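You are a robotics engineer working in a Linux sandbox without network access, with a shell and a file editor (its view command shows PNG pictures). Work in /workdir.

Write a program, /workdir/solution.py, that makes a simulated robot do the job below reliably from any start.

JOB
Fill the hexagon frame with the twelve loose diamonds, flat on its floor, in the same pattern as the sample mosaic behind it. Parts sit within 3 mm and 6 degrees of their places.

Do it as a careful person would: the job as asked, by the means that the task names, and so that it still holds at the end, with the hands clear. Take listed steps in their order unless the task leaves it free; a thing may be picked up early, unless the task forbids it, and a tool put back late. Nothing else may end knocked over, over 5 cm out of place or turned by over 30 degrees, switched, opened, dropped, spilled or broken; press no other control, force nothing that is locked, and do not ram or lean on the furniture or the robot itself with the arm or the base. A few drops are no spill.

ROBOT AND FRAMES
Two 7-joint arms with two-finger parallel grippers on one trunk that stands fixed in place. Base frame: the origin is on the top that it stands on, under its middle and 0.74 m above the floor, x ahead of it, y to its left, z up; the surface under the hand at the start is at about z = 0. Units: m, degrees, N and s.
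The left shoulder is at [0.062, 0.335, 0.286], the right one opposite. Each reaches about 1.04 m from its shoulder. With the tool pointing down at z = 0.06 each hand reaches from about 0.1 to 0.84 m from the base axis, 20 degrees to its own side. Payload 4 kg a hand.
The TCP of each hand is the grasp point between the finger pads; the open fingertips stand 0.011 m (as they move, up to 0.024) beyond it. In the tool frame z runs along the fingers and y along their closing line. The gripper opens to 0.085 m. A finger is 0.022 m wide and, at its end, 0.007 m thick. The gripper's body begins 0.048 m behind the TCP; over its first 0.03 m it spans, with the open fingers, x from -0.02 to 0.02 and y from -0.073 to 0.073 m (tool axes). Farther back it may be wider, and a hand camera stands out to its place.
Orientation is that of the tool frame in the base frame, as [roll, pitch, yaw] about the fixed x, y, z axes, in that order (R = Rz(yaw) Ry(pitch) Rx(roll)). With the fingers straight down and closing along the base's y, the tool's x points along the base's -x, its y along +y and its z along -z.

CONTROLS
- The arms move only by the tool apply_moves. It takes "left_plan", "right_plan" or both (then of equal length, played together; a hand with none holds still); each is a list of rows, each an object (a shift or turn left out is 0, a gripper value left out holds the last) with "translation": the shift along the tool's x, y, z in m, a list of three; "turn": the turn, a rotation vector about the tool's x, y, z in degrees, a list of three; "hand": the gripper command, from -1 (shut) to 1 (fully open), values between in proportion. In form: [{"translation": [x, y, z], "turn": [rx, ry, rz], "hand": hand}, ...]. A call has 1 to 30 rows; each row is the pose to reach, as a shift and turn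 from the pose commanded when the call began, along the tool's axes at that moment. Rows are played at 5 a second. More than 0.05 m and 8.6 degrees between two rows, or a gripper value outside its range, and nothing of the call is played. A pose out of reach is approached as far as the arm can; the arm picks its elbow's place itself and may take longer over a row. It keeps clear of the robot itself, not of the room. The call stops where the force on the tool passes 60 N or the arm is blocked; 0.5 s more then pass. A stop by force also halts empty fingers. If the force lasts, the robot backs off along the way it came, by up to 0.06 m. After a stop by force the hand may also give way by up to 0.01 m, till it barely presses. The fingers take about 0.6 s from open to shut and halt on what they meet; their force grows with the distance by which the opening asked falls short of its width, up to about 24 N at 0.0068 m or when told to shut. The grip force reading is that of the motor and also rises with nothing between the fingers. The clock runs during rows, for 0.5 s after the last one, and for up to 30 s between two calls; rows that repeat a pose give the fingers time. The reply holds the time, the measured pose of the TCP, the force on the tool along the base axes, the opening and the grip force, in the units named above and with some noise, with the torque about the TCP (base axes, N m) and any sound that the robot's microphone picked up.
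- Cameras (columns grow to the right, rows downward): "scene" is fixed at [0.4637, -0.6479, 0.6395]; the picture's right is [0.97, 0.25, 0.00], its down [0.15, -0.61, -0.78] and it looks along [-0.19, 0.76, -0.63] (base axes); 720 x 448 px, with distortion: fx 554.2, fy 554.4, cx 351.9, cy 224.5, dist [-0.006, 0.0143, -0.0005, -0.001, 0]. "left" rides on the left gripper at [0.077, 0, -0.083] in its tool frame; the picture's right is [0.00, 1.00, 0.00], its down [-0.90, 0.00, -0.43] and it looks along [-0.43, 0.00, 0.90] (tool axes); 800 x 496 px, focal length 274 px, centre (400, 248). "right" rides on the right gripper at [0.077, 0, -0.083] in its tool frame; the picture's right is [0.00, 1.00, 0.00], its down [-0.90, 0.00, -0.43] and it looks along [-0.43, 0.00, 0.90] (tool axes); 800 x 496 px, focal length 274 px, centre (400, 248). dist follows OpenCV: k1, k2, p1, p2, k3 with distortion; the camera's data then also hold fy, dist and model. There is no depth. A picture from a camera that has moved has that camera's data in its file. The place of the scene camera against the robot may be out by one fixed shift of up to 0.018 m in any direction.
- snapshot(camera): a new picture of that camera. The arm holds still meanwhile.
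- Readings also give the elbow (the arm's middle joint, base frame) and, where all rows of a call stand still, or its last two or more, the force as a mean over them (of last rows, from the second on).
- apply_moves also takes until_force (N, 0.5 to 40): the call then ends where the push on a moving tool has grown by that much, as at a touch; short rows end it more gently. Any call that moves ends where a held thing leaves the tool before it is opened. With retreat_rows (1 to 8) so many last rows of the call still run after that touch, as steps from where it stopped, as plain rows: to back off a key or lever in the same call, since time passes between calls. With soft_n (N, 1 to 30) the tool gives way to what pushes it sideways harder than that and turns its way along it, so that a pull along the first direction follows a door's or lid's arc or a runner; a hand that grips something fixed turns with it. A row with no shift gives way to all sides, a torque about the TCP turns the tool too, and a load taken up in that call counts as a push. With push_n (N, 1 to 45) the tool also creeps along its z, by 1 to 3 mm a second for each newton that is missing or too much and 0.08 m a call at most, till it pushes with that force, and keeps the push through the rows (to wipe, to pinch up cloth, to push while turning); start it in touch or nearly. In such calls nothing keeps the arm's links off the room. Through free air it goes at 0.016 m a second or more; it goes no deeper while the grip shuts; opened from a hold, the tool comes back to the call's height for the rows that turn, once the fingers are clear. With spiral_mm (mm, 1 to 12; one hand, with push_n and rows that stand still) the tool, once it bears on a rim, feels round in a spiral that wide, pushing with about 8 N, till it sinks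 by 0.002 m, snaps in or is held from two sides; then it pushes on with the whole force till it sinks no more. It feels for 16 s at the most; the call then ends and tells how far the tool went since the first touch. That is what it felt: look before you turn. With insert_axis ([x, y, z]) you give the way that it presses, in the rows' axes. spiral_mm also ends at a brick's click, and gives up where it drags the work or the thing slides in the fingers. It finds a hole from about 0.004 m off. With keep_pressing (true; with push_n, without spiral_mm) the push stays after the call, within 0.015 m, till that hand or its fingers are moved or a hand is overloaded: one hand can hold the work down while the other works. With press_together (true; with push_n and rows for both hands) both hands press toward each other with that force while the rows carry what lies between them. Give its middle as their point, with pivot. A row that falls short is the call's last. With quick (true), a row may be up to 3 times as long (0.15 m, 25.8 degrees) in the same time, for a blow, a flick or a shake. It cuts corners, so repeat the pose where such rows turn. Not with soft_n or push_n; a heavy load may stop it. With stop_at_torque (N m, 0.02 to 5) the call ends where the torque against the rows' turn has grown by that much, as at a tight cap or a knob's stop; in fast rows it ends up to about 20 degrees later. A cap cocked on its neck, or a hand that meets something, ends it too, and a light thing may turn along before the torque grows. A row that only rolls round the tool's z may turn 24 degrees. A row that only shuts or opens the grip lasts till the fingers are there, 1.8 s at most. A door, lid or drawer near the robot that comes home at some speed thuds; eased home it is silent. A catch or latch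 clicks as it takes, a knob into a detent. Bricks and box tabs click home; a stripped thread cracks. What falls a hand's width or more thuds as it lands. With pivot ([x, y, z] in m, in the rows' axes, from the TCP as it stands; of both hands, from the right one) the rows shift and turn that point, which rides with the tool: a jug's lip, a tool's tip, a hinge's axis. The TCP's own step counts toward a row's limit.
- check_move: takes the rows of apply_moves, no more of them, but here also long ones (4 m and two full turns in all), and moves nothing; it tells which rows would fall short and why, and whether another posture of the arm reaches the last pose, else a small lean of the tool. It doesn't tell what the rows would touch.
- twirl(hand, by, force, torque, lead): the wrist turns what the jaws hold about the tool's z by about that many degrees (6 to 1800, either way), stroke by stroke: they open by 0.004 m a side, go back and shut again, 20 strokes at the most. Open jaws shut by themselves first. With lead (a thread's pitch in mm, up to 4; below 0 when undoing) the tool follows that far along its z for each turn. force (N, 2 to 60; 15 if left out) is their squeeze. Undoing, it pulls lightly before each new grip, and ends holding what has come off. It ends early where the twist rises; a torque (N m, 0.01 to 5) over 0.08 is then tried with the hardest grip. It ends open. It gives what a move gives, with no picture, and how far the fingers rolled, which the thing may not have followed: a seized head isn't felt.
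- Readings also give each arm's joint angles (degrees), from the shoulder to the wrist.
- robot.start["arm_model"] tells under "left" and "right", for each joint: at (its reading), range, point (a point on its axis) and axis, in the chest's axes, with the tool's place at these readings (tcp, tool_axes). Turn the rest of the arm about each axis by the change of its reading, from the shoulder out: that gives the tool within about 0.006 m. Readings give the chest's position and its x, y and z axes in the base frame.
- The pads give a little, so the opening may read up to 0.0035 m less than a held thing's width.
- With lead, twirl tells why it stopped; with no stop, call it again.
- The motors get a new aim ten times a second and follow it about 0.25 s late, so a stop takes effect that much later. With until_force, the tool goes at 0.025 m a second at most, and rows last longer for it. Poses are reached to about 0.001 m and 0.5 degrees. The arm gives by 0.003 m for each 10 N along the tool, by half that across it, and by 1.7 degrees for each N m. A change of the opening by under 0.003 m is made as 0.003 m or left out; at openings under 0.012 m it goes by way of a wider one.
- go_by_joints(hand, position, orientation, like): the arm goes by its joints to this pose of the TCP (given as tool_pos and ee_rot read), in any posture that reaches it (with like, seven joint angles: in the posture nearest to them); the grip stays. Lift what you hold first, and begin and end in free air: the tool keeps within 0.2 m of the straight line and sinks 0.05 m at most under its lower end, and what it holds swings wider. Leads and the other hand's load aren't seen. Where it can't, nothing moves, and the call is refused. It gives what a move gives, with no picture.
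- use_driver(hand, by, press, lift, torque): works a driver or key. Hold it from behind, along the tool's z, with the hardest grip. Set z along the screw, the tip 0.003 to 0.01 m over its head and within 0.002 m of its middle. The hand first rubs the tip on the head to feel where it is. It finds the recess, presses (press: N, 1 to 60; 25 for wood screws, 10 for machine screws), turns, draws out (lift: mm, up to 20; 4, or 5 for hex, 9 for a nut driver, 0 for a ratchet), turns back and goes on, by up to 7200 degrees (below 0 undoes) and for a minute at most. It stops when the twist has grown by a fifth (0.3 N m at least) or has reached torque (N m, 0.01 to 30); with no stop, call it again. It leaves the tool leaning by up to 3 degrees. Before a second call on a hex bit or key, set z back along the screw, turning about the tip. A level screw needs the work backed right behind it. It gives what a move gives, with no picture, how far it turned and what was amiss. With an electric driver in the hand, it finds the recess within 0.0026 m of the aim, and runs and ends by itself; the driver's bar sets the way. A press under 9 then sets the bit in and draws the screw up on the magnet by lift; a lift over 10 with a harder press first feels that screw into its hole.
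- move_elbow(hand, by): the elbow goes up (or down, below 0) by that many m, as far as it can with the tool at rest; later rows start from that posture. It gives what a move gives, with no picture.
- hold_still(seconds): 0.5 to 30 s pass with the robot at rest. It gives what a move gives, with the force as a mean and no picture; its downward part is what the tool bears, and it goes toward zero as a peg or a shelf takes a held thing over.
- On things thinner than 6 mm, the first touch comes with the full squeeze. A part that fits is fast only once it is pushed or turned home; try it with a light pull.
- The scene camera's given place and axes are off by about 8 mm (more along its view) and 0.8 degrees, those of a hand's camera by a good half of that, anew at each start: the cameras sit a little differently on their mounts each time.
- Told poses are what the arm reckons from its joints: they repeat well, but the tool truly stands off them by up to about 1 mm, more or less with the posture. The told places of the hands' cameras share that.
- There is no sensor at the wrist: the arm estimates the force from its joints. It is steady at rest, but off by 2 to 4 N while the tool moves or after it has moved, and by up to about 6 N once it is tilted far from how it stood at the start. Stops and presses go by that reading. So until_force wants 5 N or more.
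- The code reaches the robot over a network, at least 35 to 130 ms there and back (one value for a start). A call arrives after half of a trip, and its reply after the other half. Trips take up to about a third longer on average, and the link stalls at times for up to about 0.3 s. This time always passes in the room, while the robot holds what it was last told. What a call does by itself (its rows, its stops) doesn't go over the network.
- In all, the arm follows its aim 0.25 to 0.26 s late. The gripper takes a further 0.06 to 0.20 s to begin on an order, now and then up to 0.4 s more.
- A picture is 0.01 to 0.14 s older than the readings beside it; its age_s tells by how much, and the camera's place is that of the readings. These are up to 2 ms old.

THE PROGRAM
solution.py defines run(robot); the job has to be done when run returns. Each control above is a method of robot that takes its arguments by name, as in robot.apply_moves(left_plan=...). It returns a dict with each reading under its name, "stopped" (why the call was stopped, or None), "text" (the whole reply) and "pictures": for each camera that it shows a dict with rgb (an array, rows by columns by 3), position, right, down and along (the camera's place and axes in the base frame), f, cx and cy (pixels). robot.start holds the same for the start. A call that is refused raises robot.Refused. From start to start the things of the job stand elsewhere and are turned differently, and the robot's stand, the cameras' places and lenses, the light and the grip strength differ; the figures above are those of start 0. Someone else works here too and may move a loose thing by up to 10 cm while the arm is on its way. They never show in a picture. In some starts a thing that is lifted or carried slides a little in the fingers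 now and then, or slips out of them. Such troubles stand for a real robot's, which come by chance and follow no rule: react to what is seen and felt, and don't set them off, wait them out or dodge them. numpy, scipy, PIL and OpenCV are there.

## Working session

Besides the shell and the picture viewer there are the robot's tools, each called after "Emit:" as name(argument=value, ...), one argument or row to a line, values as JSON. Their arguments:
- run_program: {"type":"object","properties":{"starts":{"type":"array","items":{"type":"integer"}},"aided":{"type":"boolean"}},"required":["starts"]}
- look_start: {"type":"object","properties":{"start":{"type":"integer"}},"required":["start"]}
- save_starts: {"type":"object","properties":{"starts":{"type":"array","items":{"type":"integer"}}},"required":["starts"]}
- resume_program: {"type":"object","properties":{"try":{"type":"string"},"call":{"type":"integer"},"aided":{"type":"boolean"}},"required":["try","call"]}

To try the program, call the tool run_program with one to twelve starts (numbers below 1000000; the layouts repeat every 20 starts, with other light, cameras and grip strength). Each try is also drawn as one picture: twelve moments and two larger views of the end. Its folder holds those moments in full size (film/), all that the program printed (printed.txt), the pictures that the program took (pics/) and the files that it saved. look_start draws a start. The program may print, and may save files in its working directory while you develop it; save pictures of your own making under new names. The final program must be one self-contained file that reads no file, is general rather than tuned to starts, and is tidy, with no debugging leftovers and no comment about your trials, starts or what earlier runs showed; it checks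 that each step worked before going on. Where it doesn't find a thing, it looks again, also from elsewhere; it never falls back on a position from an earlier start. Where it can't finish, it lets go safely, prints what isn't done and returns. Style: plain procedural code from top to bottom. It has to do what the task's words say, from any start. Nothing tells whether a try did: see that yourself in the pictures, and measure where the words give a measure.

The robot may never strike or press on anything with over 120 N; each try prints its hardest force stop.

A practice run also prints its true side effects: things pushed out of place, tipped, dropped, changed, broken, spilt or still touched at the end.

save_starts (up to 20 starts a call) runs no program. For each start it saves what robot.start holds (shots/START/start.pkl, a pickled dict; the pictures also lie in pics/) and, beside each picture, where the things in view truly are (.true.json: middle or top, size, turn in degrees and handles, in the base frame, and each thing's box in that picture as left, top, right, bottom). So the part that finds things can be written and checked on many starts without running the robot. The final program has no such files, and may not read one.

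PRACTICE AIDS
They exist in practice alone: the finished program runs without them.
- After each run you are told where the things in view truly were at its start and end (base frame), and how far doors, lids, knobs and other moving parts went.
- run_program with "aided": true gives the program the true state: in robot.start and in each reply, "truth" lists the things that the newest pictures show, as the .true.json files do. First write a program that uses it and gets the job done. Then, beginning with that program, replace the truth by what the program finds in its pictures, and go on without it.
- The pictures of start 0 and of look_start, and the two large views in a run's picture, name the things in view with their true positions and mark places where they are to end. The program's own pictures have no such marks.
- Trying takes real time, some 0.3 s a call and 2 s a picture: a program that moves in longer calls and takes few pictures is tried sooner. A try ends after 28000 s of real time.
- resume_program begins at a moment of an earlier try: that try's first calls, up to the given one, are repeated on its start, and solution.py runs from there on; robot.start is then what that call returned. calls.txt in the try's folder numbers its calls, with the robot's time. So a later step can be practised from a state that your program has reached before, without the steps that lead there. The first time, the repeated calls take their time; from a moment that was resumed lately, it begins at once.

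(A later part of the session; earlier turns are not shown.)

```bash
cd /workdir && cat runs/007_start20/trace.txt | head -150 && wc -l src/*.py
```

```text
[56s #12] calib right True [ 3.14 -0.28  4.37] [ 0.26 -0.32  0.32] frame [285.09  48.21   0.  ] 0.06 bias [0. 0.]
[67s #13] sample True olleoeoleleo
[67s #13]   admit 0.4 ['black(122.9,-57.1,17.0 y60 t0)0.77', 'beige(116.8,171.9,8.0 y90 t0)0.75', 'black(286.5,185.6,17.0 y77 t0)0.73', 'gold(262.7,-99.6,12.5 y84 t0)0.72', 'beige(264.8,336.4,8.0 y110 t0)0.70', 'gold(363.2,-89.0,12.5 y66 t0)0.68', 'black(431.3,269.2,17.0 y71 t0)0.68', 'beige(351.5,325.1,8.0 y91 t0)0.66', 'gold(350.9,247.5,12.5 y78 t0)0.62', 'gold(368.9,-222.7,12.5 y71 t0)0.62', 'black(177.6,-228.3,17.0 y93 t0)0.62', 'beige(288.5,-210.9,8.0 y119 t0)0.58'] next ['beige(264.3,332.6,8.0 y112 t0)0.36', 'gold(293.3,-432.2,12.5 y30 t0)0.34']
[86s #15] pick right beige(115.1,176.5,8.0 y92 t0) FAILED ['be0.77/0.2', 'be0.03/5.2'] gap 0.0474 0.0469 roll 142 86
[100s #19]   admit 0.6 [] next ['beige(329.9,74.7,18.0 y-61 t0)0.08', 'beige(241.4,18.3,18.0 y-68 t0)0.06']
[100s #19]   admit 0.6 ['beige(194.3,204.7,9.1 y89 t3)0.73'] next ['beige(194.6,204.8,8.0 y89 t0)0.72', 'beige(236.9,119.5,19.3 y-139 t84)0.29']
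[100s #19]   admit 0.6 [] next ['beige(194.6,204.8,8.0 y89 t0)0.72', 'beige(236.9,119.5,19.3 y-139 t84)0.29']
[100s #19]   admit 0.45 [] next ['beige(194.6,204.8,8.0 y89 t0)0.72', 'beige(236.9,119.5,19.3 y-139 t84)0.29']
[100s #19] stock [115.08 176.55   8.  ] missing [] open 12 cpu 5
[114s #21] pick right beige(287.7,-210.3,8.0 y120 t0) ok ['be0.84/1.0', 'be0.84/0.1'] gap 0.0288 0.0469 roll 239 266
[118s #22]   load True [-0.18  0.21 -0.04] [ 0.   -0.01  0.05] 
[118s #22]   reg [ 0.07 -0.15  0.43]
[122s #22]   short right [300.31  22.66  40.93] at [300.3  22.6  43.6] stopped in row 8 (right hand): the force on the tool changed by as muc [-2.8, 0.7, 0.4] 0.0288 [ 79  41  34 111 -36  39 -52]
[122s #22] insert ok [-0.04  0.06  0.24] [-2.8, 0.7, 0.4]
[126s #23]   order True be0.75/0.2
[138s #25] pick right beige(265.5,335.6,8.0 y109 t0) ok ['be0.71/1.2', 'be0.82/0.5'] gap 0.0288 0.0469 roll 114 93
[143s #26]   load True [ 0.65  0.3  -0.05] [0.   0.01 0.09] 
[143s #26]   reg [-0.48 -0.09  0.07]
[146s #26] insert ok [ 0.58 -0.29 -0.15] [-4.0, -1.0, 4.8]
[152s #27]   order True be0.78/1.8 be0.81/1.2
[161s #29] pick right beige(352.0,323.9,8.0 y90 t0) ok ['be0.71/1.3', 'be0.83/0.2'] gap 0.0288 0.0469 roll 126 87
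[165s #30]   load True [ 0.04  0.24 -0.04] [ 0.   -0.    0.09] 
[165s #30]   reg [-0.1   0.02 -0.24]
[168s #30] insert ok [0.36 0.43 0.14] [-2.3, -2.2, 4.6]
[173s #31]   order True be0.75/2.1 be0.78/1.4 be0.69/1.0
[182s #33] pick right beige(194.3,204.9,9.1 y89 t3) ok ['be0.81/0.1', 'be0.81/0.2'] gap 0.0288 0.0469 roll 137 137
[184s #34]   load True [-0.05 -0.01  0.03] [ 0.01  0.02 -0.02] 
[188s #34] set_down True [185.  208.9  35.2] [  0.56  77.26   0.04 137.06   0.19  -0.12] [77. 50.  1. 83. -1. 47. 44.]
[205s #38]   admit 0.6 [] next ['beige(266.2,77.0,18.0 y-65 t0)0.04']
[205s #38]   admit 0.6 ['beige(185.0,209.2,8.0 y90 t0)0.80'] next ['beige(185.0,209.2,8.5 y90 t1)0.76', 'beige(237.7,29.2,24.6 y115 t3)0.32']
[205s #38]   admit 0.6 [] next ['beige(185.0,209.2,8.5 y90 t1)0.76', 'beige(237.7,29.2,24.6 y115 t3)0.32']
[205s #38]   admit 0.45 [] next ['beige(185.0,209.2,8.5 y90 t1)0.76', 'beige(237.7,29.2,24.6 y115 t3)0.32']
[205s #38] stock [185.04 208.98   9.83] missing [] open 9 cpu 4
[218s #40] pick right beige(185.1,208.3,8.0 y90 t0) ok ['be0.84/0.7', 'be0.81/0.2'] gap 0.0288 0.0469 roll 197 153
[221s #41]   load True [-0.09  0.03 -0.02] [-0.   -0.03  0.03] 
[221s #41]   reg [-0.27  0.87  0.17]
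[224s #41] insert ok [ 0.61 -0.43 -0.28] [-2.9, -0.7, 5.1]
[230s #42]   order True be0.65/0.8 be0.65/0.8 be0.73/1.5 be0.86/0.5
[237s #44] pick right gold(262.2,-99.8,12.5 y85 t0) ok ['go0.67/0.2', 'go0.83/0.4'] gap 0.0288 0.0469 roll 175 86
[241s #45]   load True [0.47 0.23 0.12] [0.   0.   0.02] 
[241s #45]   reg [-0.13 -0.12  0.08]
[246s #45] insert ok [ 0.12  0.42 -0.22] [-1.4, -1.8, 5.8]
[251s #46]   order True be0.74/0.8 be0.70/1.3 be0.60/0.8 be0.85/0.7 go0.78/0.3
[259s #48] pick right gold(363.3,-89.5,12.5 y65 t0) ok ['go0.86/0.3', 'go0.88/0.2'] gap 0.0288 0.0469 roll 124 207
[263s #49]   load True [-0.7   0.01  0.05] [-0.   -0.02 -0.04] 
[263s #49]   reg [ 0.24  0.26 -0.06]
[267s #49] insert ok [0.2  0.23 0.05] [-4.5, -0.8, 6.0]
[272s #50]   order True be0.84/0.3 be0.61/0.6 be0.59/0.8 be0.82/0.7 go0.84/0.5 go0.75/0.3
[280s #52] pick right gold(350.7,246.1,12.5 y77 t0) ok ['go0.85/1.4', 'go0.89/0.1'] gap 0.0288 0.0469 roll 196 273
[284s #53]   load True [0.43 0.21 0.12] [0.   0.03 0.02] 
[284s #53]   reg [-0.35  0.16 -0.34]
[288s #53] insert ok [-0.36  0.24  0.09] [-1.2, 2.3, 4.0]
[293s #54]   order True be0.73/1.0 be0.75/0.6 be0.88/0.8 be0.67/1.3 go0.78/0.2 go0.76/1.2 go0.74/0.2
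[302s #56] pick right gold(368.3,-222.8,12.5 y70 t0) ok ['go0.86/0.6', 'go0.88/0.7'] gap 0.0288 0.0469 roll 160 93
[306s #57]   load True [0.08 0.13 0.1 ] [-0.    0.03  0.08] 
[306s #57]   reg [-0.31  0.35  0.11]
[311s #57] insert ok [ 0.52  0.41 -0.  ] [-3.1, 1.6, 4.2]
[316s #58]   order True be0.58/0.6 be0.78/1.4 be0.55/1.5 be0.74/0.7 go0.77/0.4 go0.79/1.0 go0.71/1.0 go0.57/1.5
[324s #60] pick right black(123.0,-56.7,17.0 y60 t0) ok ['bl0.86/0.4', 'bl0.83/0.2'] gap 0.0288 0.0469 roll 168 143
[328s #61]   load True [-0.2   0.02  0.05] [-0.   -0.01 -0.01] 
[328s #61]   reg [-0.39  0.2  -0.23]
[334s #61] insert ok [0.39 0.33 0.15] [-2.0, -0.6, 4.4]
[339s #62]   order True be0.80/0.3 be0.67/1.0 be0.72/1.1 be0.71/0.8 go0.85/0.2 go0.79/1.1 go0.61/0.2 go0.55/0.7 bl0.61/1.1
[347s #64] pick right black(286.8,184.7,17.0 y77 t0) ok ['bl0.80/0.7', 'bl0.85/0.4'] gap 0.0288 0.0469 roll 140 150
[350s #65]   load True [-0.06  0.14  0.1 ] [-0.   -0.01 -0.02] 
[350s #65]   reg [-0.29 -0.26 -0.36]
[355s #65] insert ok [0.37 0.5  0.21] [-2.7, -0.8, 3.2]
[360s #66]   order True be0.67/0.4 be0.75/0.9 be0.70/0.8 go0.66/1.6 go0.72/0.4 go0.68/0.2 go0.51/2.1 bl0.58/0.8 bl0.61/1.3
[369s #68] pick right black(431.5,268.0,17.0 y71 t0) ok ['bl0.78/1.4', 'bl0.84/0.2'] gap 0.0288 0.0469 roll 138 150
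[372s #69]   load True [-0.01 -0.01  0.03] [ 0.   -0.01 -0.05] 
[372s #69]   reg [-0.27  0.26 -0.14]
[378s #69] insert ok [ 0.64  0.02 -0.03] [-4.4, -1.1, 3.9]
[382s #70]   order False be0.54/3.9 be0.74/0.8 be0.82/1.4 go0.65/1.6 go0.74/1.0 go0.72/0.1 go0.49/0.6 bl0.65/0.8 bl0.73/1.1 bl0.71/0.4
[397s #74]   admit 0.6 [] next ['black(330.0,23.6,27.0 y60 t0)0.54', 'black(330.1,23.6,27.0 y60 t0)0.53']
[397s #74]   admit 0.6 [] next ['black(330.0,23.6,27.0 y60 t0)0.54', 'black(330.0,23.6,27.0 y60 t0)0.54']
[397s #74]   admit 0.6 [] next ['black(330.0,23.6,27.0 y60 t0)0.54', 'black(330.0,23.6,27.0 y60 t0)0.54']
[397s #74]   admit 0.45 ['black(330.0,23.6,27.0 y60 t0)0.54'] next ['black(330.0,23.6,27.0 y60 t0)0.54', 'black(330.0,23.6,27.0 y60 t0)0.54']
[397s #74] stock [300.55  73.97  26.97] missing [] open 1 cpu 32
[446s #74] bring_in left
[460s #80] calib left True [ 4.4   0.29 -0.77] [-0.37  0.04 -0.04] frame [285.09  48.21   0.  ] 0.06 bias [-0.5  -0.05]
[470s #82] pick left black(175.7,-228.0,17.0 y95 t0) ok ['bl0.91/2.2', 'bl0.87/0.4'] gap 0.0288 0.0469 roll 203 146
[474s #83]   load True [-0.15  0.12  0.07] [-0.   -0.03 -0.04] 
[474s #83]   reg [ 0.4  -0.32 -0.16]
[479s #83] insert ok [-0.46  0.32 -0.36] [4.4, 0.8, 1.6]
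[484s #84]   order True be0.71/1.9 be0.47/1.9 be0.49/1.1 go0.58/0.7 go0.85/0.7 go0.76/0.9 go0.76/0.6 bl0.59/1.6 bl0.62/0.4 bl0.60/0.5 bl0.68/0.6
[498s #88] stock [285.09  48.21   0.  ] missing [] open 0 cpu 1  206 src/a_head.py
  229 src/b_vision.py
  183 src/c_find.py
  168 src/d_move.py
  193 src/e_stock.py
  226 src/f_handle.py
  105 src/g_main.py
 1310 total
```

```bash
cd /workdir && cat src/a_head.py src/b_vision.py
```

```text
"""Fill the hexagon frame with the twelve diamonds, in the pattern of the sample mosaic.

Poses are 4 x 4 matrices in the base frame (m, degrees). Things are found by matching their
known outlines to the edges in the hand cameras' pictures.
"""
from itertools import islice

import cv2
import numpy as np
from scipy.linalg import block_diag
from scipy.spatial import ConvexHull
from scipy.spatial.transform import Rotation

SIDE = {'right': -1, 'left': 1}
HEIGHT = {'beige': 0.016, 'gold': 0.025, 'black': 0.034}
WIDTH = 0.0289          # a diamond across its flats
BEVEL = 0.0013          # the chamfer round its top and its bottom
PITCH = 0.0297          # a diamond with its share of the play
FLOOR = 0.010           # the frame's floor over the table
RIM = 0.016             # the frame's upper edges over the table
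INNER, OUTER = 0.060, 0.072     # the frame's walls from its middle
SLOPE, RAISED = 35, 0.0677      # how the sample's frame leans and how high it rests on its stand
BINS = 12               # edge directions told apart in a picture

# What is known at the moment: the robot's last reply, its aims, the things found.
world = {}


# ---------------------------------------------------------------- poses and solids

def pose(shift=(0, 0, 0), turn=(0, 0, 0)):
    matrix = np.eye(4)
    matrix[:3, :3] = Rotation.from_rotvec(turn, degrees=True).as_matrix()
    matrix[:3, 3] = shift
    return matrix


def spin(yaw):
    return pose(turn=(0, 0, yaw))


def heading(matrix):
    return np.degrees(np.arctan2(matrix[1, 0], matrix[0, 0]))


def change(start, end):
    """Shift and turn, in the axes of start, that lead from start to end."""
    step = np.linalg.inv(start) @ end
    return step[:3, 3], Rotation.from_matrix(step[:3, :3]).as_rotvec(degrees=True)


def carried(matrix, points):
    return np.asarray(points) @ matrix[:3, :3].T + matrix[:3, 3]


def length(vectors):
    return np.linalg.norm(vectors, axis=-1)


def grid(*axes):
    return np.stack(np.meshgrid(*axes, indexing='ij'), -1).reshape(-1, len(axes))


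def square(middle, reach, step):
    offsets = np.arange(-reach, reach + step / 2, step)
    return grid(offsets, offsets) + middle[:2]


def polygon(apothem, count=6):
    angles = (np.arange(count) + 0.5) * 2 * np.pi / count
    return np.c_[np.cos(angles), np.sin(angles)] * apothem / np.cos(np.pi / count)


def ring(outline, z):
    return np.c_[outline, np.full(len(outline), z)]


def solid(corners):
    """A convex solid as its corners and the planes of its faces."""
    return {'corners': corners, 'planes': np.unique(ConvexHull(corners).equations.round(7), axis=0)}


def prism(outline, bottom, top):
    return solid(np.r_[ring(outline, bottom), ring(outline, top)])


def scatter(corner_sets):
    """Points on all lines between the corners of each set."""
    points = [a + (b - a) * share for corners in corner_sets for a, b in [corners[np.array(np.triu_indices(len(corners), 1))]]
              for share in np.linspace(0, 1, 7)]
    return np.unique(np.concatenate(points).round(4), axis=0)


def sides(outline):
    """Each side of an anticlockwise outline as its two ends and its outward normal."""
    points = ring(outline, 0)
    for a, b in zip(points, np.roll(points, -1, 0)):
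        yield a, b, np.cross(b - a, (0, 0, 1)) / length(b - a)


def stretches(a, b, face, other, cuts, inset=(0, 0, 0)):
    """Short stretches of the edge from a to b, where two faces meet. If it is chamfered,
    inset leads across the chamfer to the first face."""
    return [(a + (b - a) * s, a + (b - a) * t, face, other, inset) for s, t in cuts]


def diamond_shape(height):
    up = np.array([0, 0, 1.0])
    outline = np.array([(1, 0), (0, 3 ** -0.5), (-1, 0), (0, -3 ** -0.5)]) * WIDTH
    top, bottom = up * (height / 2 - BEVEL), -up * (height / 2 - BEVEL)
    thirds, halves = [(0.1, 0.37), (0.37, 0.63), (0.63, 0.9)], [(0.1, 0.5), (0.5, 0.9)]
    walls = list(sides(outline))
    edges, lines = [], []
    for k, (a, b, out) in enumerate(walls):
        edges += stretches(a + top, b + top, up, out, thirds, (up - out) * BEVEL)
        edges += stretches(a + bottom, b + bottom, -up, out, thirds, (-up - out) * BEVEL)
        edges += stretches(a + bottom, a + top, walls[k - 1][2], out, halves)
        lines += [(a + top, b + top, up, out), (a + bottom, b + bottom, -up, out),
                  (a + bottom, a + top, walls[k - 1][2], out)]
    body = prism(outline, -height / 2, height / 2)
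    return {'solids': [body], 'edges': np.array(edges), 'lines': np.array(lines), 'points': scatter([body['corners']]),
            'faces': np.r_[ring(outline / 2, height / 2), ring(outline / 2, -height / 2),
                           [a + (b - a) * share for a, b, _ in walls for share in (0.3, 0.7)]]}


def frame_shape():
    """The hexagon frame between the cleats of its round plate; the origin is on the table."""
    up = np.array([0, 0, 1.0])
    solids = [prism(polygon(0.094, 12), 0, 0.004), prism(polygon(OUTER - 0.001), 0, FLOOR)]
    edges, lines = [], []
    sixths = [(s, s + 0.15) for s in np.linspace(0.05, 0.8, 6)]
    for (a, b, out), (c, d, _) in zip(sides(polygon(OUTER)), sides(polygon(INNER))):
        solids.append(prism(np.array([a, b, d, c])[:, :2], 0.004, RIM))
        cleat = np.array([a + (b - a) * share + out * depth for share in (0.27, 0.73) for depth in (0.001, 0.013)])
        solids.append(prism(cleat[:, :2], 0.004, 0.011))
        edges += stretches(a + up * RIM, b + up * RIM, up, out, sixths, (up - out) * 0.001)
        edges += stretches(c + up * RIM, d + up * RIM, up, -out, sixths, (up + out) * 0.001)
        edges += stretches(a + up * 0.004, b + up * 0.004, -up, out, [(0.04, 0.2), (0.8, 0.96)])
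        lines += [(a + up * RIM, b + up * RIM, up, out), (c + up * RIM, d + up * RIM, up, -out)]
    return {'solids': solids, 'edges': np.array(edges), 'lines': np.array(lines)}


def sample_shape():
    """The sample on its stand, in the axes of its leaning frame."""
    foot = carried(np.linalg.inv(LEAN), grid([-0.082, 0.06], [-0.058, 0.058], [0, 0.024]))
    bulk = np.r_[foot, ring(polygon(OUTER), 0.004), ring(polygon(OUTER), RIM), ring(polygon(INNER), 0.044)]
    return {'solids': [], 'bulk': solid(bulk), 'lines': FRAME['lines'][::2],
            'edges': FRAME['edges'].reshape(6, -1, 5, 3)[:, :6].reshape(-1, 5, 3)}


def fingertip(gap):
    """How far the fingertips stand beyond the TCP at this opening."""
    return np.sqrt(0.057 ** 2 - (gap / 2 - 0.006) ** 2) - 0.033


def gripper_shape(gap):
    """Fingers, links and palm in the tool frame, and points all over them, the wrist and the camera."""
    tip, half = fingertip(gap), gap / 2
    solids = [solid(grid([-0.035, 0.035], [-0.04, 0.04], [-0.078, -0.06]))]
    for side in (-1, 1):
        for depth, profile in (
                (0.011, [(half, tip), (half + 0.007, tip), (half + 0.013, tip - 0.038), (half, tip - 0.038)]),
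                (0.018, [(half, tip - 0.04), (half + 0.014, tip - 0.037), (half + 0.031, tip - 0.051),
                         (0.07, -0.068), (0.066, -0.08), (0.006, -0.08)])):
            solids.append(solid(np.array([(x, y * side, z) for x in (-depth, depth) for y, z in profile])))
    blocks = [grid([0.06, 0.098], [-0.02, 0.02], [-0.12, -0.068]), grid([-0.065, 0.045], [-0.042, 0.042], [-0.2, -0.07])]
    return {'solids': solids, 'points': scatter([part['corners'] for part in solids] + blocks)}


def thing(shape, where, **more):
    return dict(shape, pose=where, **more)


DIAMOND = {colour: diamond_shape(height) for colour, height in HEIGHT.items()}
FRAME = frame_shape()
LEAN = pose((0, 0, RAISED), (0, -SLOPE, 0))
SAMPLE = sample_shape()


def first_hit(things, origins, ends, margin=0.0):
    """How far along each ray (0 at its origin, 1 at its end) it first meets a thing."""
    nearest = np.full(len(ends), np.inf)
    for item in things:
        back = np.linalg.inv(item['pose'])
        start, end = carried(back, origins), carried(back, ends)
        for part in item['solids']:
            normals, offsets = part['planes'][:, :3], part['planes'][:, 3]
            rate = (end - start) @ normals.T + 1e-12
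            cross = (margin - offsets - start @ normals.T) / rate
            enter = np.where(rate < 0, cross, 0).max(1)
            leave = np.where(rate > 0, cross, np.inf).min(1)
            nearest = np.minimum(nearest, np.where(enter < leave, enter, np.inf))
    return nearest


def clearance(things, points):
    """The least distance of the points from the things and the table; below 0 inside."""
    least = points[:, 2].min()
    for item in things:
        local = carried(np.linalg.inv(item['pose']), points)
        local = local[length(local) < 0.03 + max(length(part['corners']).max() for part in item['solids'])]
        for part in item['solids'] if len(local) else ():
            least = min(least, (local @ part['planes'][:, :3].T + part['planes'][:, 3]).max(1).min())
    return least


# ---------------------------------------------------------------- pictures

def make_view(picture, hand, tool, gap):
    """A picture with the pose of the tool that took it."""
    rgb = picture['rgb']
    lens = np.array([[picture['f'], 0, picture['cx'] - 0.5],
                     [0, picture.get('fy', picture['f']), picture['cy'] - 0.5], [0, 0, 1]])
    if picture.get('dist') is not None:
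        rgb = cv2.undistort(rgb, lens, np.array(picture['dist'], float))
    if hand not in world['mount']:
        axes = Rotation.from_matrix(np.c_[picture['right'], picture['down'], picture['along']])
        told = np.linalg.inv(tool) @ pose(picture['position'], axes.as_rotvec(degrees=True))
        world['mount'][hand] = {'pose': told, 'told': told}
    tone = cv2.GaussianBlur(np.sqrt(rgb.astype(np.float32) + 8) * 20, (0, 0), 0.7)
    return {'rgb': rgb, 'tone': tone, 'lens': lens, 'pose': tool, 'told': tool,
            'mount': world['mount'][hand], 'gripper': gripper_shape(gap)}


def camera(view):
    return view['pose'] @ view['mount']['pose']


def project(view, points):
    """Pixels and depths of points."""
    seen = carried(np.linalg.inv(camera(view)), points) @ view['lens'].T
    depth = np.maximum(seen[..., 2], 1e-3)
    return seen[..., :2] / depth[..., None], depth


def sample(image, pixels):
    flat = pixels.reshape(len(pixels), -1, 2).astype(np.float32)
    values = cv2.remap(image, flat, None, cv2.INTER_LINEAR, borderMode=cv2.BORDER_REPLICATE)
    return values.reshape(*pixels.shape[:-1], 3)


def in_sight(view, points, things):
    """Which points are in the picture and hidden neither by a thing nor by the gripper."""
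    pixels, _ = project(view, points)
    eye = camera(view)[None, :3, 3]
    inside = ((pixels > 6) & (pixels < np.array(view['rgb'].shape[1::-1]) - 7)).all(1)
    return (inside & (first_hit(things, eye, points, -0.0003) > 0.985)
            & (first_hit([thing(view['gripper'], view['pose'])], eye, points, 0.0005) > 1))


def edge_distances(view):
    """For each direction, and last for all together, how many quarter pixels each pixel
    lies from a sharp edge; 255 at the border and behind the gripper."""
    if 'distances' not in view:
        slopes = []
        for blur in (0.7, 3):
            smooth = cv2.GaussianBlur(view['tone'], (0, 0), blur)
            slopes.append([cv2.Sobel(smooth, -1, k, 1 - k) / 8 for k in (1, 0)])
        (dx, dy), (wide_x, wide_y) = slopes
        strength, wide = np.sqrt((dx * dx + dy * dy).mean(2)), np.sqrt((wide_x ** 2 + wide_y ** 2).mean(2))
        grain = max(np.median(np.sqrt(((dx - wide_x) ** 2 + (dy - wide_y) ** 2).mean(2))), 0.3)
        edges = cv2.Canny((dx * 50).astype(np.int16), (dy * 50).astype(np.int16), 160 * grain, 280 * grain,
                          L2gradient=True) > 0
        edges &= strength > 1.25 * wide
        cos, sin = (cv2.GaussianBlur(m.sum(2), (0, 0), 1.2) for m in (dy * dy - dx * dx, -2 * dx * dy))
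        direction = np.arctan2(sin, cos) * BINS / (2 * np.pi)
        hidden = np.ones(edges.shape, np.uint8)
        hidden[3:-3, 3:-3] = 0
        for part in view['gripper']['solids']:
            corners = project(view, carried(view['pose'], part['corners']))[0].clip(-5000, 5000)
            cv2.fillConvexPoly(hidden, cv2.convexHull(corners.astype(np.int32)), 1)
        hidden = cv2.dilate(hidden, np.ones((7, 7), np.uint8)) > 0
        masks = [abs((direction - k + BINS / 2) % BINS - BINS / 2) < 1.1 for k in range(BINS)] + [True]
        maps = [cv2.distanceTransform((~(edges & mask & ~hidden)).astype(np.uint8), cv2.DIST_L2, 3) for mask in masks]
        view['distances'] = np.where(hidden, 255, np.minimum(np.array(maps) * 4, 254)).astype(np.uint8)
    return view['distances']


def edge_offsets(view, pixels, depth, direction):
    """The distance (m) to the nearest edge of that direction, and whether the pixel is in view."""
    maps = edge_distances(view)
    rows, columns = maps.shape[1:]
    value = maps[direction, pixels[..., 1].clip(0, rows - 1).astype(int), pixels[..., 0].clip(0, columns - 1).astype(int)]
    return value * depth / (4 * view['lens'][0, 0]), value < 255


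def outline_match(views, lines, places, slack):
    """How well the lines, moved to each of the places, lie on edges in the views (0 to 1)."""
    total, count = np.zeros((2, len(places), len(lines)), np.float32)
    marks = lines[:, :1] + np.array([0.17, 0.5, 0.83])[:, None] * (lines[:, 1:2] - lines[:, :1])
    for view in views:
        near = np.flatnonzero(edge_offsets(view, *project(view, places + marks.mean((0, 1))), BINS)[1])
        back = view['lens'] @ np.linalg.inv(camera(view))[:3]
        seen = (places[near] @ back[:, :3].T + back[:, 3]).astype(np.float32)[:, None, None]
        seen = seen + (marks @ back[:, :3].T).astype(np.float32)
        depth = np.maximum(seen[..., 2], 1e-3)
        pixels = seen[..., :2] / depth[..., None] + 0.5
        run = pixels[:, :, 2] - pixels[:, :, 0]
        direction = np.rint(np.arctan2(run[..., 1], run[..., 0]) * (BINS / np.pi)).astype(int) % BINS
        offset, shown = edge_offsets(view, pixels, depth, direction[..., None])
        eye = camera(view)[:3, 3] - places[near]
        shown &= np.any([eye @ lines[:, k].T > (lines[:, 0] * lines[:, k]).sum(1) for k in (2, 3)], 0)[..., None]
        total[near] += (np.maximum(1 - (offset / slack) ** 2, 0) * shown).sum(2)
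        count[near] += shown.sum(2)
    return total.sum(1) / (count.sum(1) + len(lines))


def search(views, shape, turns, spots, slack, rest=None, keep=4):
    """The poses in which the shape's upper edges match the views best. Each of the turns is
    tried at each of the spots (x, y), raised by rest(turn) if that is given."""
    best, poses = np.zeros(len(spots)), np.zeros((len(spots), 4, 4))
    for turn in turns:
        lines = shape['lines'] @ turn[:3, :3].T
        upward = lines[:, 2:, 2].max(1)
        lines = lines[upward > min(0.6, upward.max() - 0.01)]
        places = ring(spots, 0 if rest is None else rest(turn)) + turn[:3, 3]
        match = outline_match(views, lines, places, slack)
        better = match > best
        best[better], poses[better] = match[better], turn
        poses[better, :3, 3] = places[better]
    found = []
    while len(found) < keep and best.max(initial=0) > 0.4:
        k = best.argmax()
        found.append(poses[k])
        best[length(spots - spots[k]) < 0.012] = 0
    return found


def nudge(views, item, shifts, turns, slack):
    """Moves the item by that one of the shifts and turns (base axes) with which it matches best."""
    start, best = item['pose'], -1
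    for turn in turns:
        axes = pose(turn=turn)[:3, :3] @ start[:3, :3]
        match = outline_match(views, item['lines'] @ axes.T, start[:3, 3] + shifts, slack)
        match -= 2 * length(shifts) + 0.001 * length(turn)
        if match.max() > best:
            best, item['pose'] = match.max(), pose(start[:3, 3] + shifts[match.argmax()])
            item['pose'][:3, :3] = axes


def measure_edges(view, item, things, reach):
    """Finds the item's visible edges in the view, within reach (m) of where they are expected.
    A chamfered edge is sought as the pair of lines that bound its chamfer."""
    edges = item['edges'] @ item['pose'][:3, :3].T
    ends, inset = edges[:, :2] + item['pose'][:3, 3], edges[:, 4]
    ray = camera(view)[:3, 3] - ends.mean(1)
    face, wall = np.einsum('nkj,nj->kn', edges[:, 2:4], ray) / length(ray)
    chamfer = face * length(np.cross(inset, edges[:, 2])) + wall * length(np.cross(inset, edges[:, 3])) > 0
    pixels, depth = project(view, ends)
    run = pixels[:, 1] - pixels[:, 0]
    crease = (face > 0) & (wall > 0)
    usable = (np.maximum(face, wall) > 0) & ~(crease & (np.minimum(face, wall) < 0.1)) & (length(run) > 2.5)
    usable &= in_sight(view, ends.reshape(-1, 3), things).reshape(-1, 2).all(1)
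    if not usable.any():
        return None
    weights = np.c_[chamfer | (wall > 0), (chamfer | (face > 0)) * np.where(chamfer & ~crease, 0.5, 1)][usable]
    ends, run, scale = ends[usable], run[usable], view['lens'][0, 0] / depth[usable].mean(1)
    normal = run[:, ::-1] * (-1, 1) / length(run)[:, None]
    window = np.maximum(reach * scale, 1.2)[:, None]
    steps = np.arange(-2 * int(window.max() + 2), 2 * int(window.max() + 2) + 1) / 2
    slopes = []
    for line in (ends, ends + inset[usable, None]):
        along = project(view, line[:, :1] + np.linspace(0, 1, 9)[:, None] * (line[:, 1:] - line[:, :1]))[0]
        profile = sample(view['tone'], along[:, None] + steps[:, None, None] * normal[:, None, None]).mean(2)
        slopes.append(length(profile[:, 2:] - profile[:, :-2]) / 3 ** 0.5)
    slope = (np.einsum('nk,kns->ns', weights, np.sqrt(np.array(slopes) + 0.5)) / weights.sum(1)[:, None]) ** 2 - 0.5
    before, here, after, steps = slope[:, :-2], slope[:, 1:-1], slope[:, 2:], steps[2:-2]
    peaks = (here >= before) & (here > after) & (abs(steps) <= window + 0.5)
    pick = np.arange(len(ends)), (peaks * here * np.exp(-(steps / window) ** 2)).argmax(1)
    offset = steps[pick[1]] + 0.25 * ((before - after) / (before - 2 * here + after - 1e-6))[pick].clip(-2, 2)
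    sharp = np.maximum(here[pick] - 0.6 * np.median(slope, 1), 0) * peaks[pick]
    return {'local': carried(np.linalg.inv(item['pose']), ends.mean(1)), 'normal': normal, 'crease': crease[usable],
            'pixel': project(view, ends.mean(1))[0] + offset[:, None] * normal, 'offset': offset, 'scale': scale,
            'trust': sharp ** 2 / (sharp ** 2 + 2.0 ** 2), 'spread': np.hypot(0.35, np.where(chamfer, 0.0003, 0.00015)[usable] * scale)}


def leeway(shifts, turns, axes=np.eye(3)):
    """How stiffly a pose is held that may be off by these shifts along and turns about the axes
    (given in its own frame)."""
    both = block_diag(axes, axes)
    return both @ np.diag(np.r_[np.ones(3) * shifts, np.ones(3) * np.radians(turns)] ** -2.0) @ both.T


def fit(views, items, free, reaches, others=()):
    """Adjusts poses till the items' edges lie on those in the views. Each entry of free is an
    item, a view or a camera mount, the pose that it is expected in, and how far it may depart
    from that (see leeway)."""
    stiffness = block_diag(*[allowed for _, _, allowed in free])
    for reach in reaches:
        found = [(view, item, measure_edges(view, item, [*items, *others], reach)) for view in views for item in items]
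        for sweep in range(3):
            departure = [change(expected, entry['pose']) for entry, expected, _ in free]
            matrix = stiffness
            vector = -matrix @ np.concatenate([np.r_[shift, np.radians(turn)] for shift, turn in departure])
            for view, item, marks in found:
                if marks is None:
                    continue
                points = carried(item['pose'], marks['local'])
                pixels, depth = project(view, points)
                miss = ((marks['pixel'] - pixels) * marks['normal']).sum(1)
                pull = np.c_[marks['normal'], -(marks['normal'] * pixels).sum(1)] / depth[:, None]
                pull = pull @ view['lens'] @ camera(view)[:3, :3].T
                rows = np.zeros((len(miss), len(vector)))
                for k, (entry, _, _) in enumerate(free):
                    if entry is item or entry is view or entry is view['mount']:
                        axes = camera(view) if entry is view['mount'] else entry['pose']
                        local = pull @ axes[:3, :3] * (1 if entry is item else -1)
                        rows[:, 6 * k:6 * k + 6] = np.c_[local, np.cross(carried(np.linalg.inv(axes), points), local)]
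                outlier = np.maximum(reach * marks['scale'] / 2 ** (sweep + 1), marks['spread'])
                weight = marks['trust'] / marks['spread'] ** 2 / (1 + (miss / outlier) ** 2)
                matrix = matrix + rows.T @ (rows * weight[:, None])
                vector += rows.T @ (miss * weight)
            for (entry, _, _), step in zip(free, np.linalg.solve(matrix, vector).reshape(-1, 6)):
                entry['pose'] = entry['pose'] @ pose(step[:3], np.degrees(step[3:]))


def support(views, item, others=()):
    """The share of the item's visible edges that the views confirm."""
    total = count = 0
    for view in views:
        marks = measure_edges(view, item, [item, *others], 0.0015)
        if marks is not None:
            weight = np.where(marks['crease'], 0.4, 1)
            miss = marks['offset'] / np.hypot(0.8, 0.001 * marks['scale'])
            total += (weight * marks['trust'] * np.exp(-miss ** 2)).sum()
            count += weight.sum()
    return total / (count + 1)


def shades(view, points, things):
    """The colours at those of the points that the view shows, against the picture's usual colour."""
    usual = np.median(view['rgb'][:len(view['rgb']) // 2:4, ::4].reshape(-1, 3), 0)
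    return ((sample(view['rgb'], project(view, points)[0]) + 1.0) / usual)[in_sight(view, points, things)]
```

```bash
cd /workdir && cat src/c_find.py src/d_move.py
```

```text
# ---------------------------------------------------------------- finding things in pictures

VIEW_ERROR = leeway((0.0004, 0.0004, 0.0003), 0.08)     # of a told tool pose, among views of one arm
MOUNT_ERROR = leeway(0.006, 0.6)                        # of a told camera mount
UPRIGHT = [spin(yaw) for yaw in np.arange(0, 180, 7.5)]
LYING = [spin(yaw) @ pose(turn=(90, 0, 0)) @ spin(30) for yaw in np.arange(0, 360, 7.5)]
FLIP = pose(turn=(180, 0, 0))


def resting(item, shift, turn, rise=1e-5, tilt=1e-3):
    """The freedom of a thing that slides and turns on a level top."""
    return item, item['pose'], leeway((shift, shift, rise), (tilt, tilt, turn), item['pose'][:3, :3].T)


def find_frame(views):
    """The frame as it shows best in one of the views, or None."""
    spots = grid(np.arange(0.12, 0.56, 0.005), np.arange(-0.25, 0.3, 0.005))
    best, frame = 0.55, None
    for view in views:
        for where in search([view], FRAME, [spin(yaw) for yaw in range(-30, 30, 5)], spots, 0.005, keep=2):
            trial = thing(FRAME, where)
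            fit([view], [trial], [resting(trial, 0.01, 5, 0.01, 0.5)], (0.005, 0.003, 0.002))
            share = support([view], trial)
            if share > best:
                best, frame = share, thing(FRAME, pose((*trial['pose'][:2, 3], 0), (0, 0, heading(trial['pose']))))
    return frame


def fit_mount(views, frame, others):
    """Finds where the camera sits on its hand from views of the frame from all round.
    Gives the frame as this arm reckons it, or None if the views disagree."""
    frame, mount = dict(frame), views[0]['mount']
    turns = [pose((0, 0, z), (0, 0, heading(frame['pose']))) for z in np.arange(-0.018, 0.019, 0.003)]
    shown = []
    for view in views:
        for where in search([view], FRAME, turns, square(frame['pose'][:3, 3], 0.027, 0.003), 0.004, keep=1):
            view['pose'] = frame['pose'] @ np.linalg.inv(where) @ view['told']
            fit([view], [frame], [(view, view['pose'], leeway(0.005, 1))], (0.004, 0.002), others)
            if support([view], frame, others) > 0.5:
                shown.append(view)
    free = [(mount, mount['told'], MOUNT_ERROR), resting(frame, 0.02, 5)]
    fit(shown, [frame], free + [(view, view['told'], VIEW_ERROR) for view in shown], (0.003, 0.002, 0.001, 0.001), others)
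    agree = [view for view in shown
             if support([view], frame, others) > 0.5 and length(change(view['told'], view['pose'])[0]) < 0.0015]
    for view in views:
        view.pop('distances', None)
        if not any(view is other for other in shown):
            view['pose'] = view['told']
    return frame if len(agree) >= 5 else None


def find_sample(views, spots, yaws):
    """The sample at one of the spots, turned by one of the yaws, or None."""
    best, found = 0.35, None
    for where in search(views, SAMPLE, [spin(yaw) @ LEAN for yaw in yaws], spots, 0.005, keep=6):
        trial = thing(SAMPLE, where)
        fit(views, [trial], [resting(trial, 0.005, 3, 0.001, 0.5)], (0.005, 0.003, 0.002))
        share = support(views, trial)
        if share > best:
            best, found = share, trial
    return found


def tilings(cells, colours):
    """All ways to pair the triangular cells into diamonds of one colour each."""
    if not colours:
        yield []
        return
    first = min(colours)
    for other in colours:
        if other != first and colours[other] == colours[first] and length(cells[other] - cells[first]) < PITCH * 0.7:
            for rest in tilings(cells, {k: colours[k] for k in colours if k not in (first, other)}):
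                yield [(first, other)] + rest


def read_pattern(view, model):
    """The sample's diamonds as colour and pose in its frame, or None if they are not clear."""
    knots = grid(range(-3, 3), range(-3, 3)) @ np.array([(0, 2), (3 ** 0.5, 1)]) / 3 ** 0.5
    cells = np.r_[knots + (1 / 3, 3 ** -0.5), knots + (2 / 3, 2 * 3 ** -0.5)] * PITCH
    cells = cells[(cells @ polygon(1)[:, ::-1].T).max(1) < 2.2 * PITCH]
    patches = [shades(view, carried(model['pose'], ring(square(cell, 0.003, 0.001), FLOOR + HEIGHT['gold'])), [])
               for cell in cells]
    if min(len(patch) for patch in patches) == 0:
        return None
    red, green, blue = np.array([np.median(patch, 0) for patch in patches]).T
    by_yellow = np.argsort(blue / (red + green))
    by_light = by_yellow[8:][np.argsort((2 * red - blue)[by_yellow[8:]])]
    colours = dict(zip([*by_yellow[:8], *by_light], ['gold'] * 8 + ['black'] * 8 + ['beige'] * 8))
    best, pattern = 0.4, None
    for pairs in tilings(cells, colours):
        trial = []
        for a, b in pairs:
            run = cells[b] - cells[a]
            trial.append((colours[a], pose((*(cells[a] + cells[b]) / 2, FLOOR + HEIGHT[colours[a]] / 2),
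                                           (0, 0, np.degrees(np.arctan2(run[1], run[0]))))))
        pieces = [thing(DIAMOND[colour], model['pose'] @ where) for colour, where in trial]
        share = np.mean([support([view], piece, pieces) for piece in pieces])
        if share > best:
            best, pattern = share, trial
    return pattern


def colour_match(views, piece, others):
    """How well the piece's faces have its colour in the views (0 to 1)."""
    seen = np.concatenate([shades(view, carried(piece['pose'], piece['faces']), [piece, *others]) for view in views])
    if not len(seen):
        return 0.0
    yellow, light = 1 - seen[:, 2] / seen[:, 0], seen.mean(1)
    gold = yellow > 0.45
    black = (yellow < 0.12) & (light < 0.95)
    likeness = {'gold': gold + 0.5 * (~gold & ~black), 'black': black, 'beige': ~gold & ~black}
    return likeness[piece['colour']].mean()


def confidence(views, piece, others):
    return support(views, piece, others) * (0.4 + 0.6 * colour_match(views, piece, others))


def track(views, piece, others):
    """Corrects the pose of a piece that may have slid a little, and tells how sure it then is."""
    nudge(views, piece, ring(square(np.zeros(2), 0.005, 0.001), 0), grid([0], [0], np.arange(-7.5, 8, 2.5)), 0.002)
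    fit(views, [piece], [resting(piece, 0.002, 3)], (0.0015, 0.001), others)
    return confidence(views, piece, others)


def busy_spots(views, spots, height, reach=0.018):
    """Which spots have edges near them in most of the views that show them."""
    votes = np.zeros(len(spots))
    for view in views:
        offset, shown = edge_offsets(view, *project(view, ring(spots, height)), BINS)
        votes += shown * np.where(offset < reach, 1, -1)
    return votes > 0


def standing_diamonds(views, colours, spots, others):
    """What may be diamonds of these colours, standing on the table at some of the spots."""
    spots = spots[first_hit(others, ring(spots, 0.3), ring(spots, 0.001)) > 1]
    trials = []
    for colour in colours:
        height = HEIGHT[colour]
        turns = [pose((0, 0, height / 2)) @ turn for turn in UPRIGHT]
        for where in search(views, DIAMOND[colour], turns, spots[busy_spots(views, spots, height)], 0.0045, keep=16):
            piece = thing(DIAMOND[colour], where, colour=colour)
            piece['share'] = track(views, piece, others)
            trials.append(piece)
    return trials


def height_map(middle, things):
    """A function that gives the height of the things at points (x, y) near the middle."""
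    spots = square(middle, 0.26, 0.002)
    drop = first_hit(things, ring(spots, 0.2), ring(spots, 0), -0.0015)
    heights = np.where(drop < 1, 0.2 * (1 - np.minimum(drop, 1)) + 0.0015, 0).reshape(261, 261)
    return lambda points: heights[tuple(np.rint((points - spots[0]) / 0.002).astype(int).clip(0, 260).T)].T


def fallen_diamonds(views, colours, middle, others, turns):
    """What may be diamonds of these colours near the middle, turned in one of these ways and
    resting on the table or on other things."""
    spots = square(middle, 0.2, 0.004)
    spots = spots[length(spots - middle[:2]) < 0.2]
    ground = height_map(middle, others)
    level = ground(spots)
    spots = spots[(level < 0.06) & busy_spots(views, spots, level + 0.025)]
    trials = []
    for colour in colours:
        def rest(turn):
            points = carried(turn, DIAMOND[colour]['points'])
            points = points[points[:, 2] < 0.005]
            return (ground(spots[:, None] + points[:, :2]) - points[:, 2]).max(1)

        for where in search(views, DIAMOND[colour], turns, spots, 0.0045, rest, keep=8):
            flat, tilted = (thing(DIAMOND[colour], where, colour=colour) for _ in range(2))
            flat['share'] = track(views, flat, others)
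            for shift, turn, slack in ((0.003, 7, 0.004), (0.0015, 3.5, 0.003), (0.0008, 2, 0.002)):
                steps = grid(*[(-1, 0, 1)] * 3)
                nudge(views, tilted, grid(*[range(-2, 3)] * 3) * shift, steps * turn, slack)
            fit(views, [tilted], [(tilted, tilted['pose'], leeway(0.003, 6))], (0.002, 0.0015, 0.001), others)
            tilted['share'] = confidence(views, tilted, others) - 0.06
            trials += [flat, tilted]
    return trials


# ---------------------------------------------------------------- moving the arms

SHOULDER = {hand: np.array([0.062, 0.335 * side]) for hand, side in SIDE.items()}
OPEN = 0.085
TOUCH = 7               # N that end a move at a touch


def measured(hand):
    turn = Rotation.from_euler('xyz', world['reply'][hand + '_ee_rot'], degrees=True)
    return world['bias'][hand] @ pose(world['reply'][hand + '_tool_pos'], turn.as_rotvec(degrees=True))


def opening(hand):
    return world['reply'][hand + '_finger_gap']


def pointing_down(place, yaw, lean=0):
    """At yaw 0 the camera is on the robot's side of the hand; a lean tips its view that way."""
    return pose(place, (0, 0, yaw)) @ pose(turn=(0, 180 + lean, 0))


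def raised(tool, rise):
    return pose((0, 0, rise)) @ tool


def backed(tool, way):
    return tool @ pose((0, 0, -way))


def arm_terms(hand, tool):
    """A tool pose as the arm has it: reach and bearing from the shoulder, height, the wrist's
    roll from its one stop (0) to its other (360), and the two parts of the tool's lean."""
    x, y = tool[:2, 3] - SHOULDER[hand]
    bearing = np.degrees(np.arctan2(y, x))
    turn = Rotation.from_matrix(tool[:3, :3] @ np.diag([-1, 1, -1]))
    yaw = 2 * np.degrees(np.arctan2(*turn.as_quat()[2:]))
    lean = (turn * Rotation.from_euler('z', -yaw, degrees=True)).as_rotvec(degrees=True)
    return np.array([np.hypot(x, y), bearing, tool[2, 3], SIDE[hand] * (yaw - bearing) % 360, *lean[:2]])


def from_terms(hand, terms):
    reach, bearing, height, roll, lean_x, lean_y = terms
    place = carried(pose((*SHOULDER[hand], height), (0, 0, bearing)), (reach, 0, 0))
    return pose(place, (lean_x, lean_y, 0)) @ pointing_down((0, 0, 0), bearing + SIDE[hand] * roll)


def route(hand, stops, step=0.04, turn=7.5):
    """Poses from the hand's aim through the stops, in arcs round its shoulder."""
    poses = [world['aim'][hand]]
    for stop in stops:
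        start, end = arm_terms(hand, poses[-1]), arm_terms(hand, stop)
        span = end - start
        way = length([span[0], np.radians(span[1]) * max(start[0], end[0]), span[2]])
        angle = abs(span[1] + SIDE[hand] * span[3]) + length(span[4:])
        count = int(max(way / step, angle / turn)) + 1
        poses += [from_terms(hand, start + span * k / count) for k in range(1, count + 1)]
    return poses[1:]


def as_rows(hand, poses, gap=None):
    rows, last = [], np.zeros(3)
    for goal in poses:
        shift, turn = change(world['aim'][hand], goal)
        if length(turn) > 1:
            turn = min(turn, turn * (1 - 360 / length(turn)), key=lambda way: length(way - last))
        last = turn
        rows.append({'translation': shift.tolist(), 'turn': turn.tolist()})
        if gap is not None:
            rows[-1]['hand'] = 2 * gap / OPEN - 1
    return rows


def play(hand, poses, gap=None, **options):
    """Moves through the poses. False if the hand was stopped or fell short."""
    for first in range(0, len(poses), 22):
        part = poses[first:first + 22]
        world['reply'] = world['robot'].apply_moves(**{hand + '_plan': as_rows(hand, part, gap)}, **options)
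        shift, turn = change(part[-1], measured(hand))
        short = bool(world['reply']['stopped']) or length(shift) > 0.003 or length(turn) > 1.5
        share = 1 if short else 0.4
        world['aim'][hand] = part[-1] @ pose(shift * share, turn * share)
        if short:
            return False
    return True


def go(hand, *stops, step=0.04, gap=None, **options):
    poses = route(hand, stops, step)
    return play(hand, poses + poses[-1:], gap, **options)


def set_gap(hand, gap):
    return play(hand, [world['aim'][hand]] * 3, gap)


def reachable(hand, stops):
    poses = route(hand, stops, 0.25, 80)
    try:
        return 'fall short' not in world['robot'].check_move(**{hand + '_plan': as_rows(hand, poses)})['text']
    except world['robot'].Refused:
        return False


def look(hand):
    picture = world['robot'].snapshot(camera=hand)['pictures'][hand]
    return make_view(picture, hand, measured(hand), opening(hand))


def obstacles(*apart):
    """All known things but these."""
    return [item for item in world['fixtures'] + world['pieces'] if not any(item is other for other in apart)]


def over_the_top(hand, goal, points, others):
    """Stops on a way to the goal that keeps the points (tool frame) above the things between."""
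    start = world['aim'][hand]
    for level in np.arange(max(start[2, 3], goal[2, 3]), 0.3, 0.02):
        stops = [raised(end, level - end[2, 3]) for end in (start, goal)]
        swept = np.concatenate([carried(tool, points) for tool in route(hand, stops, 0.025, 15)])
        if clearance(others, swept[swept[:, 2] < max(0.16, swept[:, 2].min() + 0.01)]) > 0.006:
            break
    return stops + [goal]


def travel(hand, goal, gap=None, load=None):
    """Moves to the goal over whatever is in the way; load is the held piece in the tool frame."""
    points = gripper_shape(max(opening(hand), gap or 0))['points']
    if load is not None:
        points = np.r_[points, carried(load['pose'], load['points'])]
    stops = over_the_top(hand, goal, points, obstacles())
    return go(hand, *distinct(world['aim'][hand], stops), step=0.04 if load is None else 0.025, gap=gap)


def distinct(start, stops):
    """The stops without those that are no step from the one before."""
    before = [start] + stops
    return [stop for k, stop in enumerate(stops) if k == len(stops) - 1 or abs(stop - before[k]).max() > 1e-3]


def rest_pose(hand, bearing):
    """High up, with the arm turned outward by that bearing."""
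    return from_terms(hand, (0.36 if bearing < 60 else 0.45, bearing * SIDE[hand], 0.34, 120, 0, 0))


def straighten(hand, bearing):
    """Brings the arm into its plain posture, elbow up, at a rest pose."""
    goal = rest_pose(hand, bearing)
    world['reply'] = world['robot'].go_by_joints(
        hand=hand, position=goal[:3, 3].tolist(), like=[-bearing, 15, 0, 88, 0, 77, 60],
        orientation=Rotation.from_matrix(goal[:3, :3]).as_euler('xyz', degrees=True).tolist())
    world['aim'][hand] = measured(hand)


def park(hand):
    """Swings the arm out to its side, where it leaves the table to the other."""
    aim = world['aim'][hand]
    go(hand, raised(aim, max(0.16 - aim[2, 3], 0)), rest_pose(hand, -10), rest_pose(hand, 55), rest_pose(hand, 80))
    straighten(hand, 80)
    world['hand'] = None


def bring_in(hand):
    if world['hand'] is not None:
        park(world['hand'])
    world['hand'] = hand
    go(hand, rest_pose(hand, 55), rest_pose(hand, -10), from_terms(hand, (0.42, -30 * SIDE[hand], 0.22, 120, 0, 0)), gap=OPEN)
```

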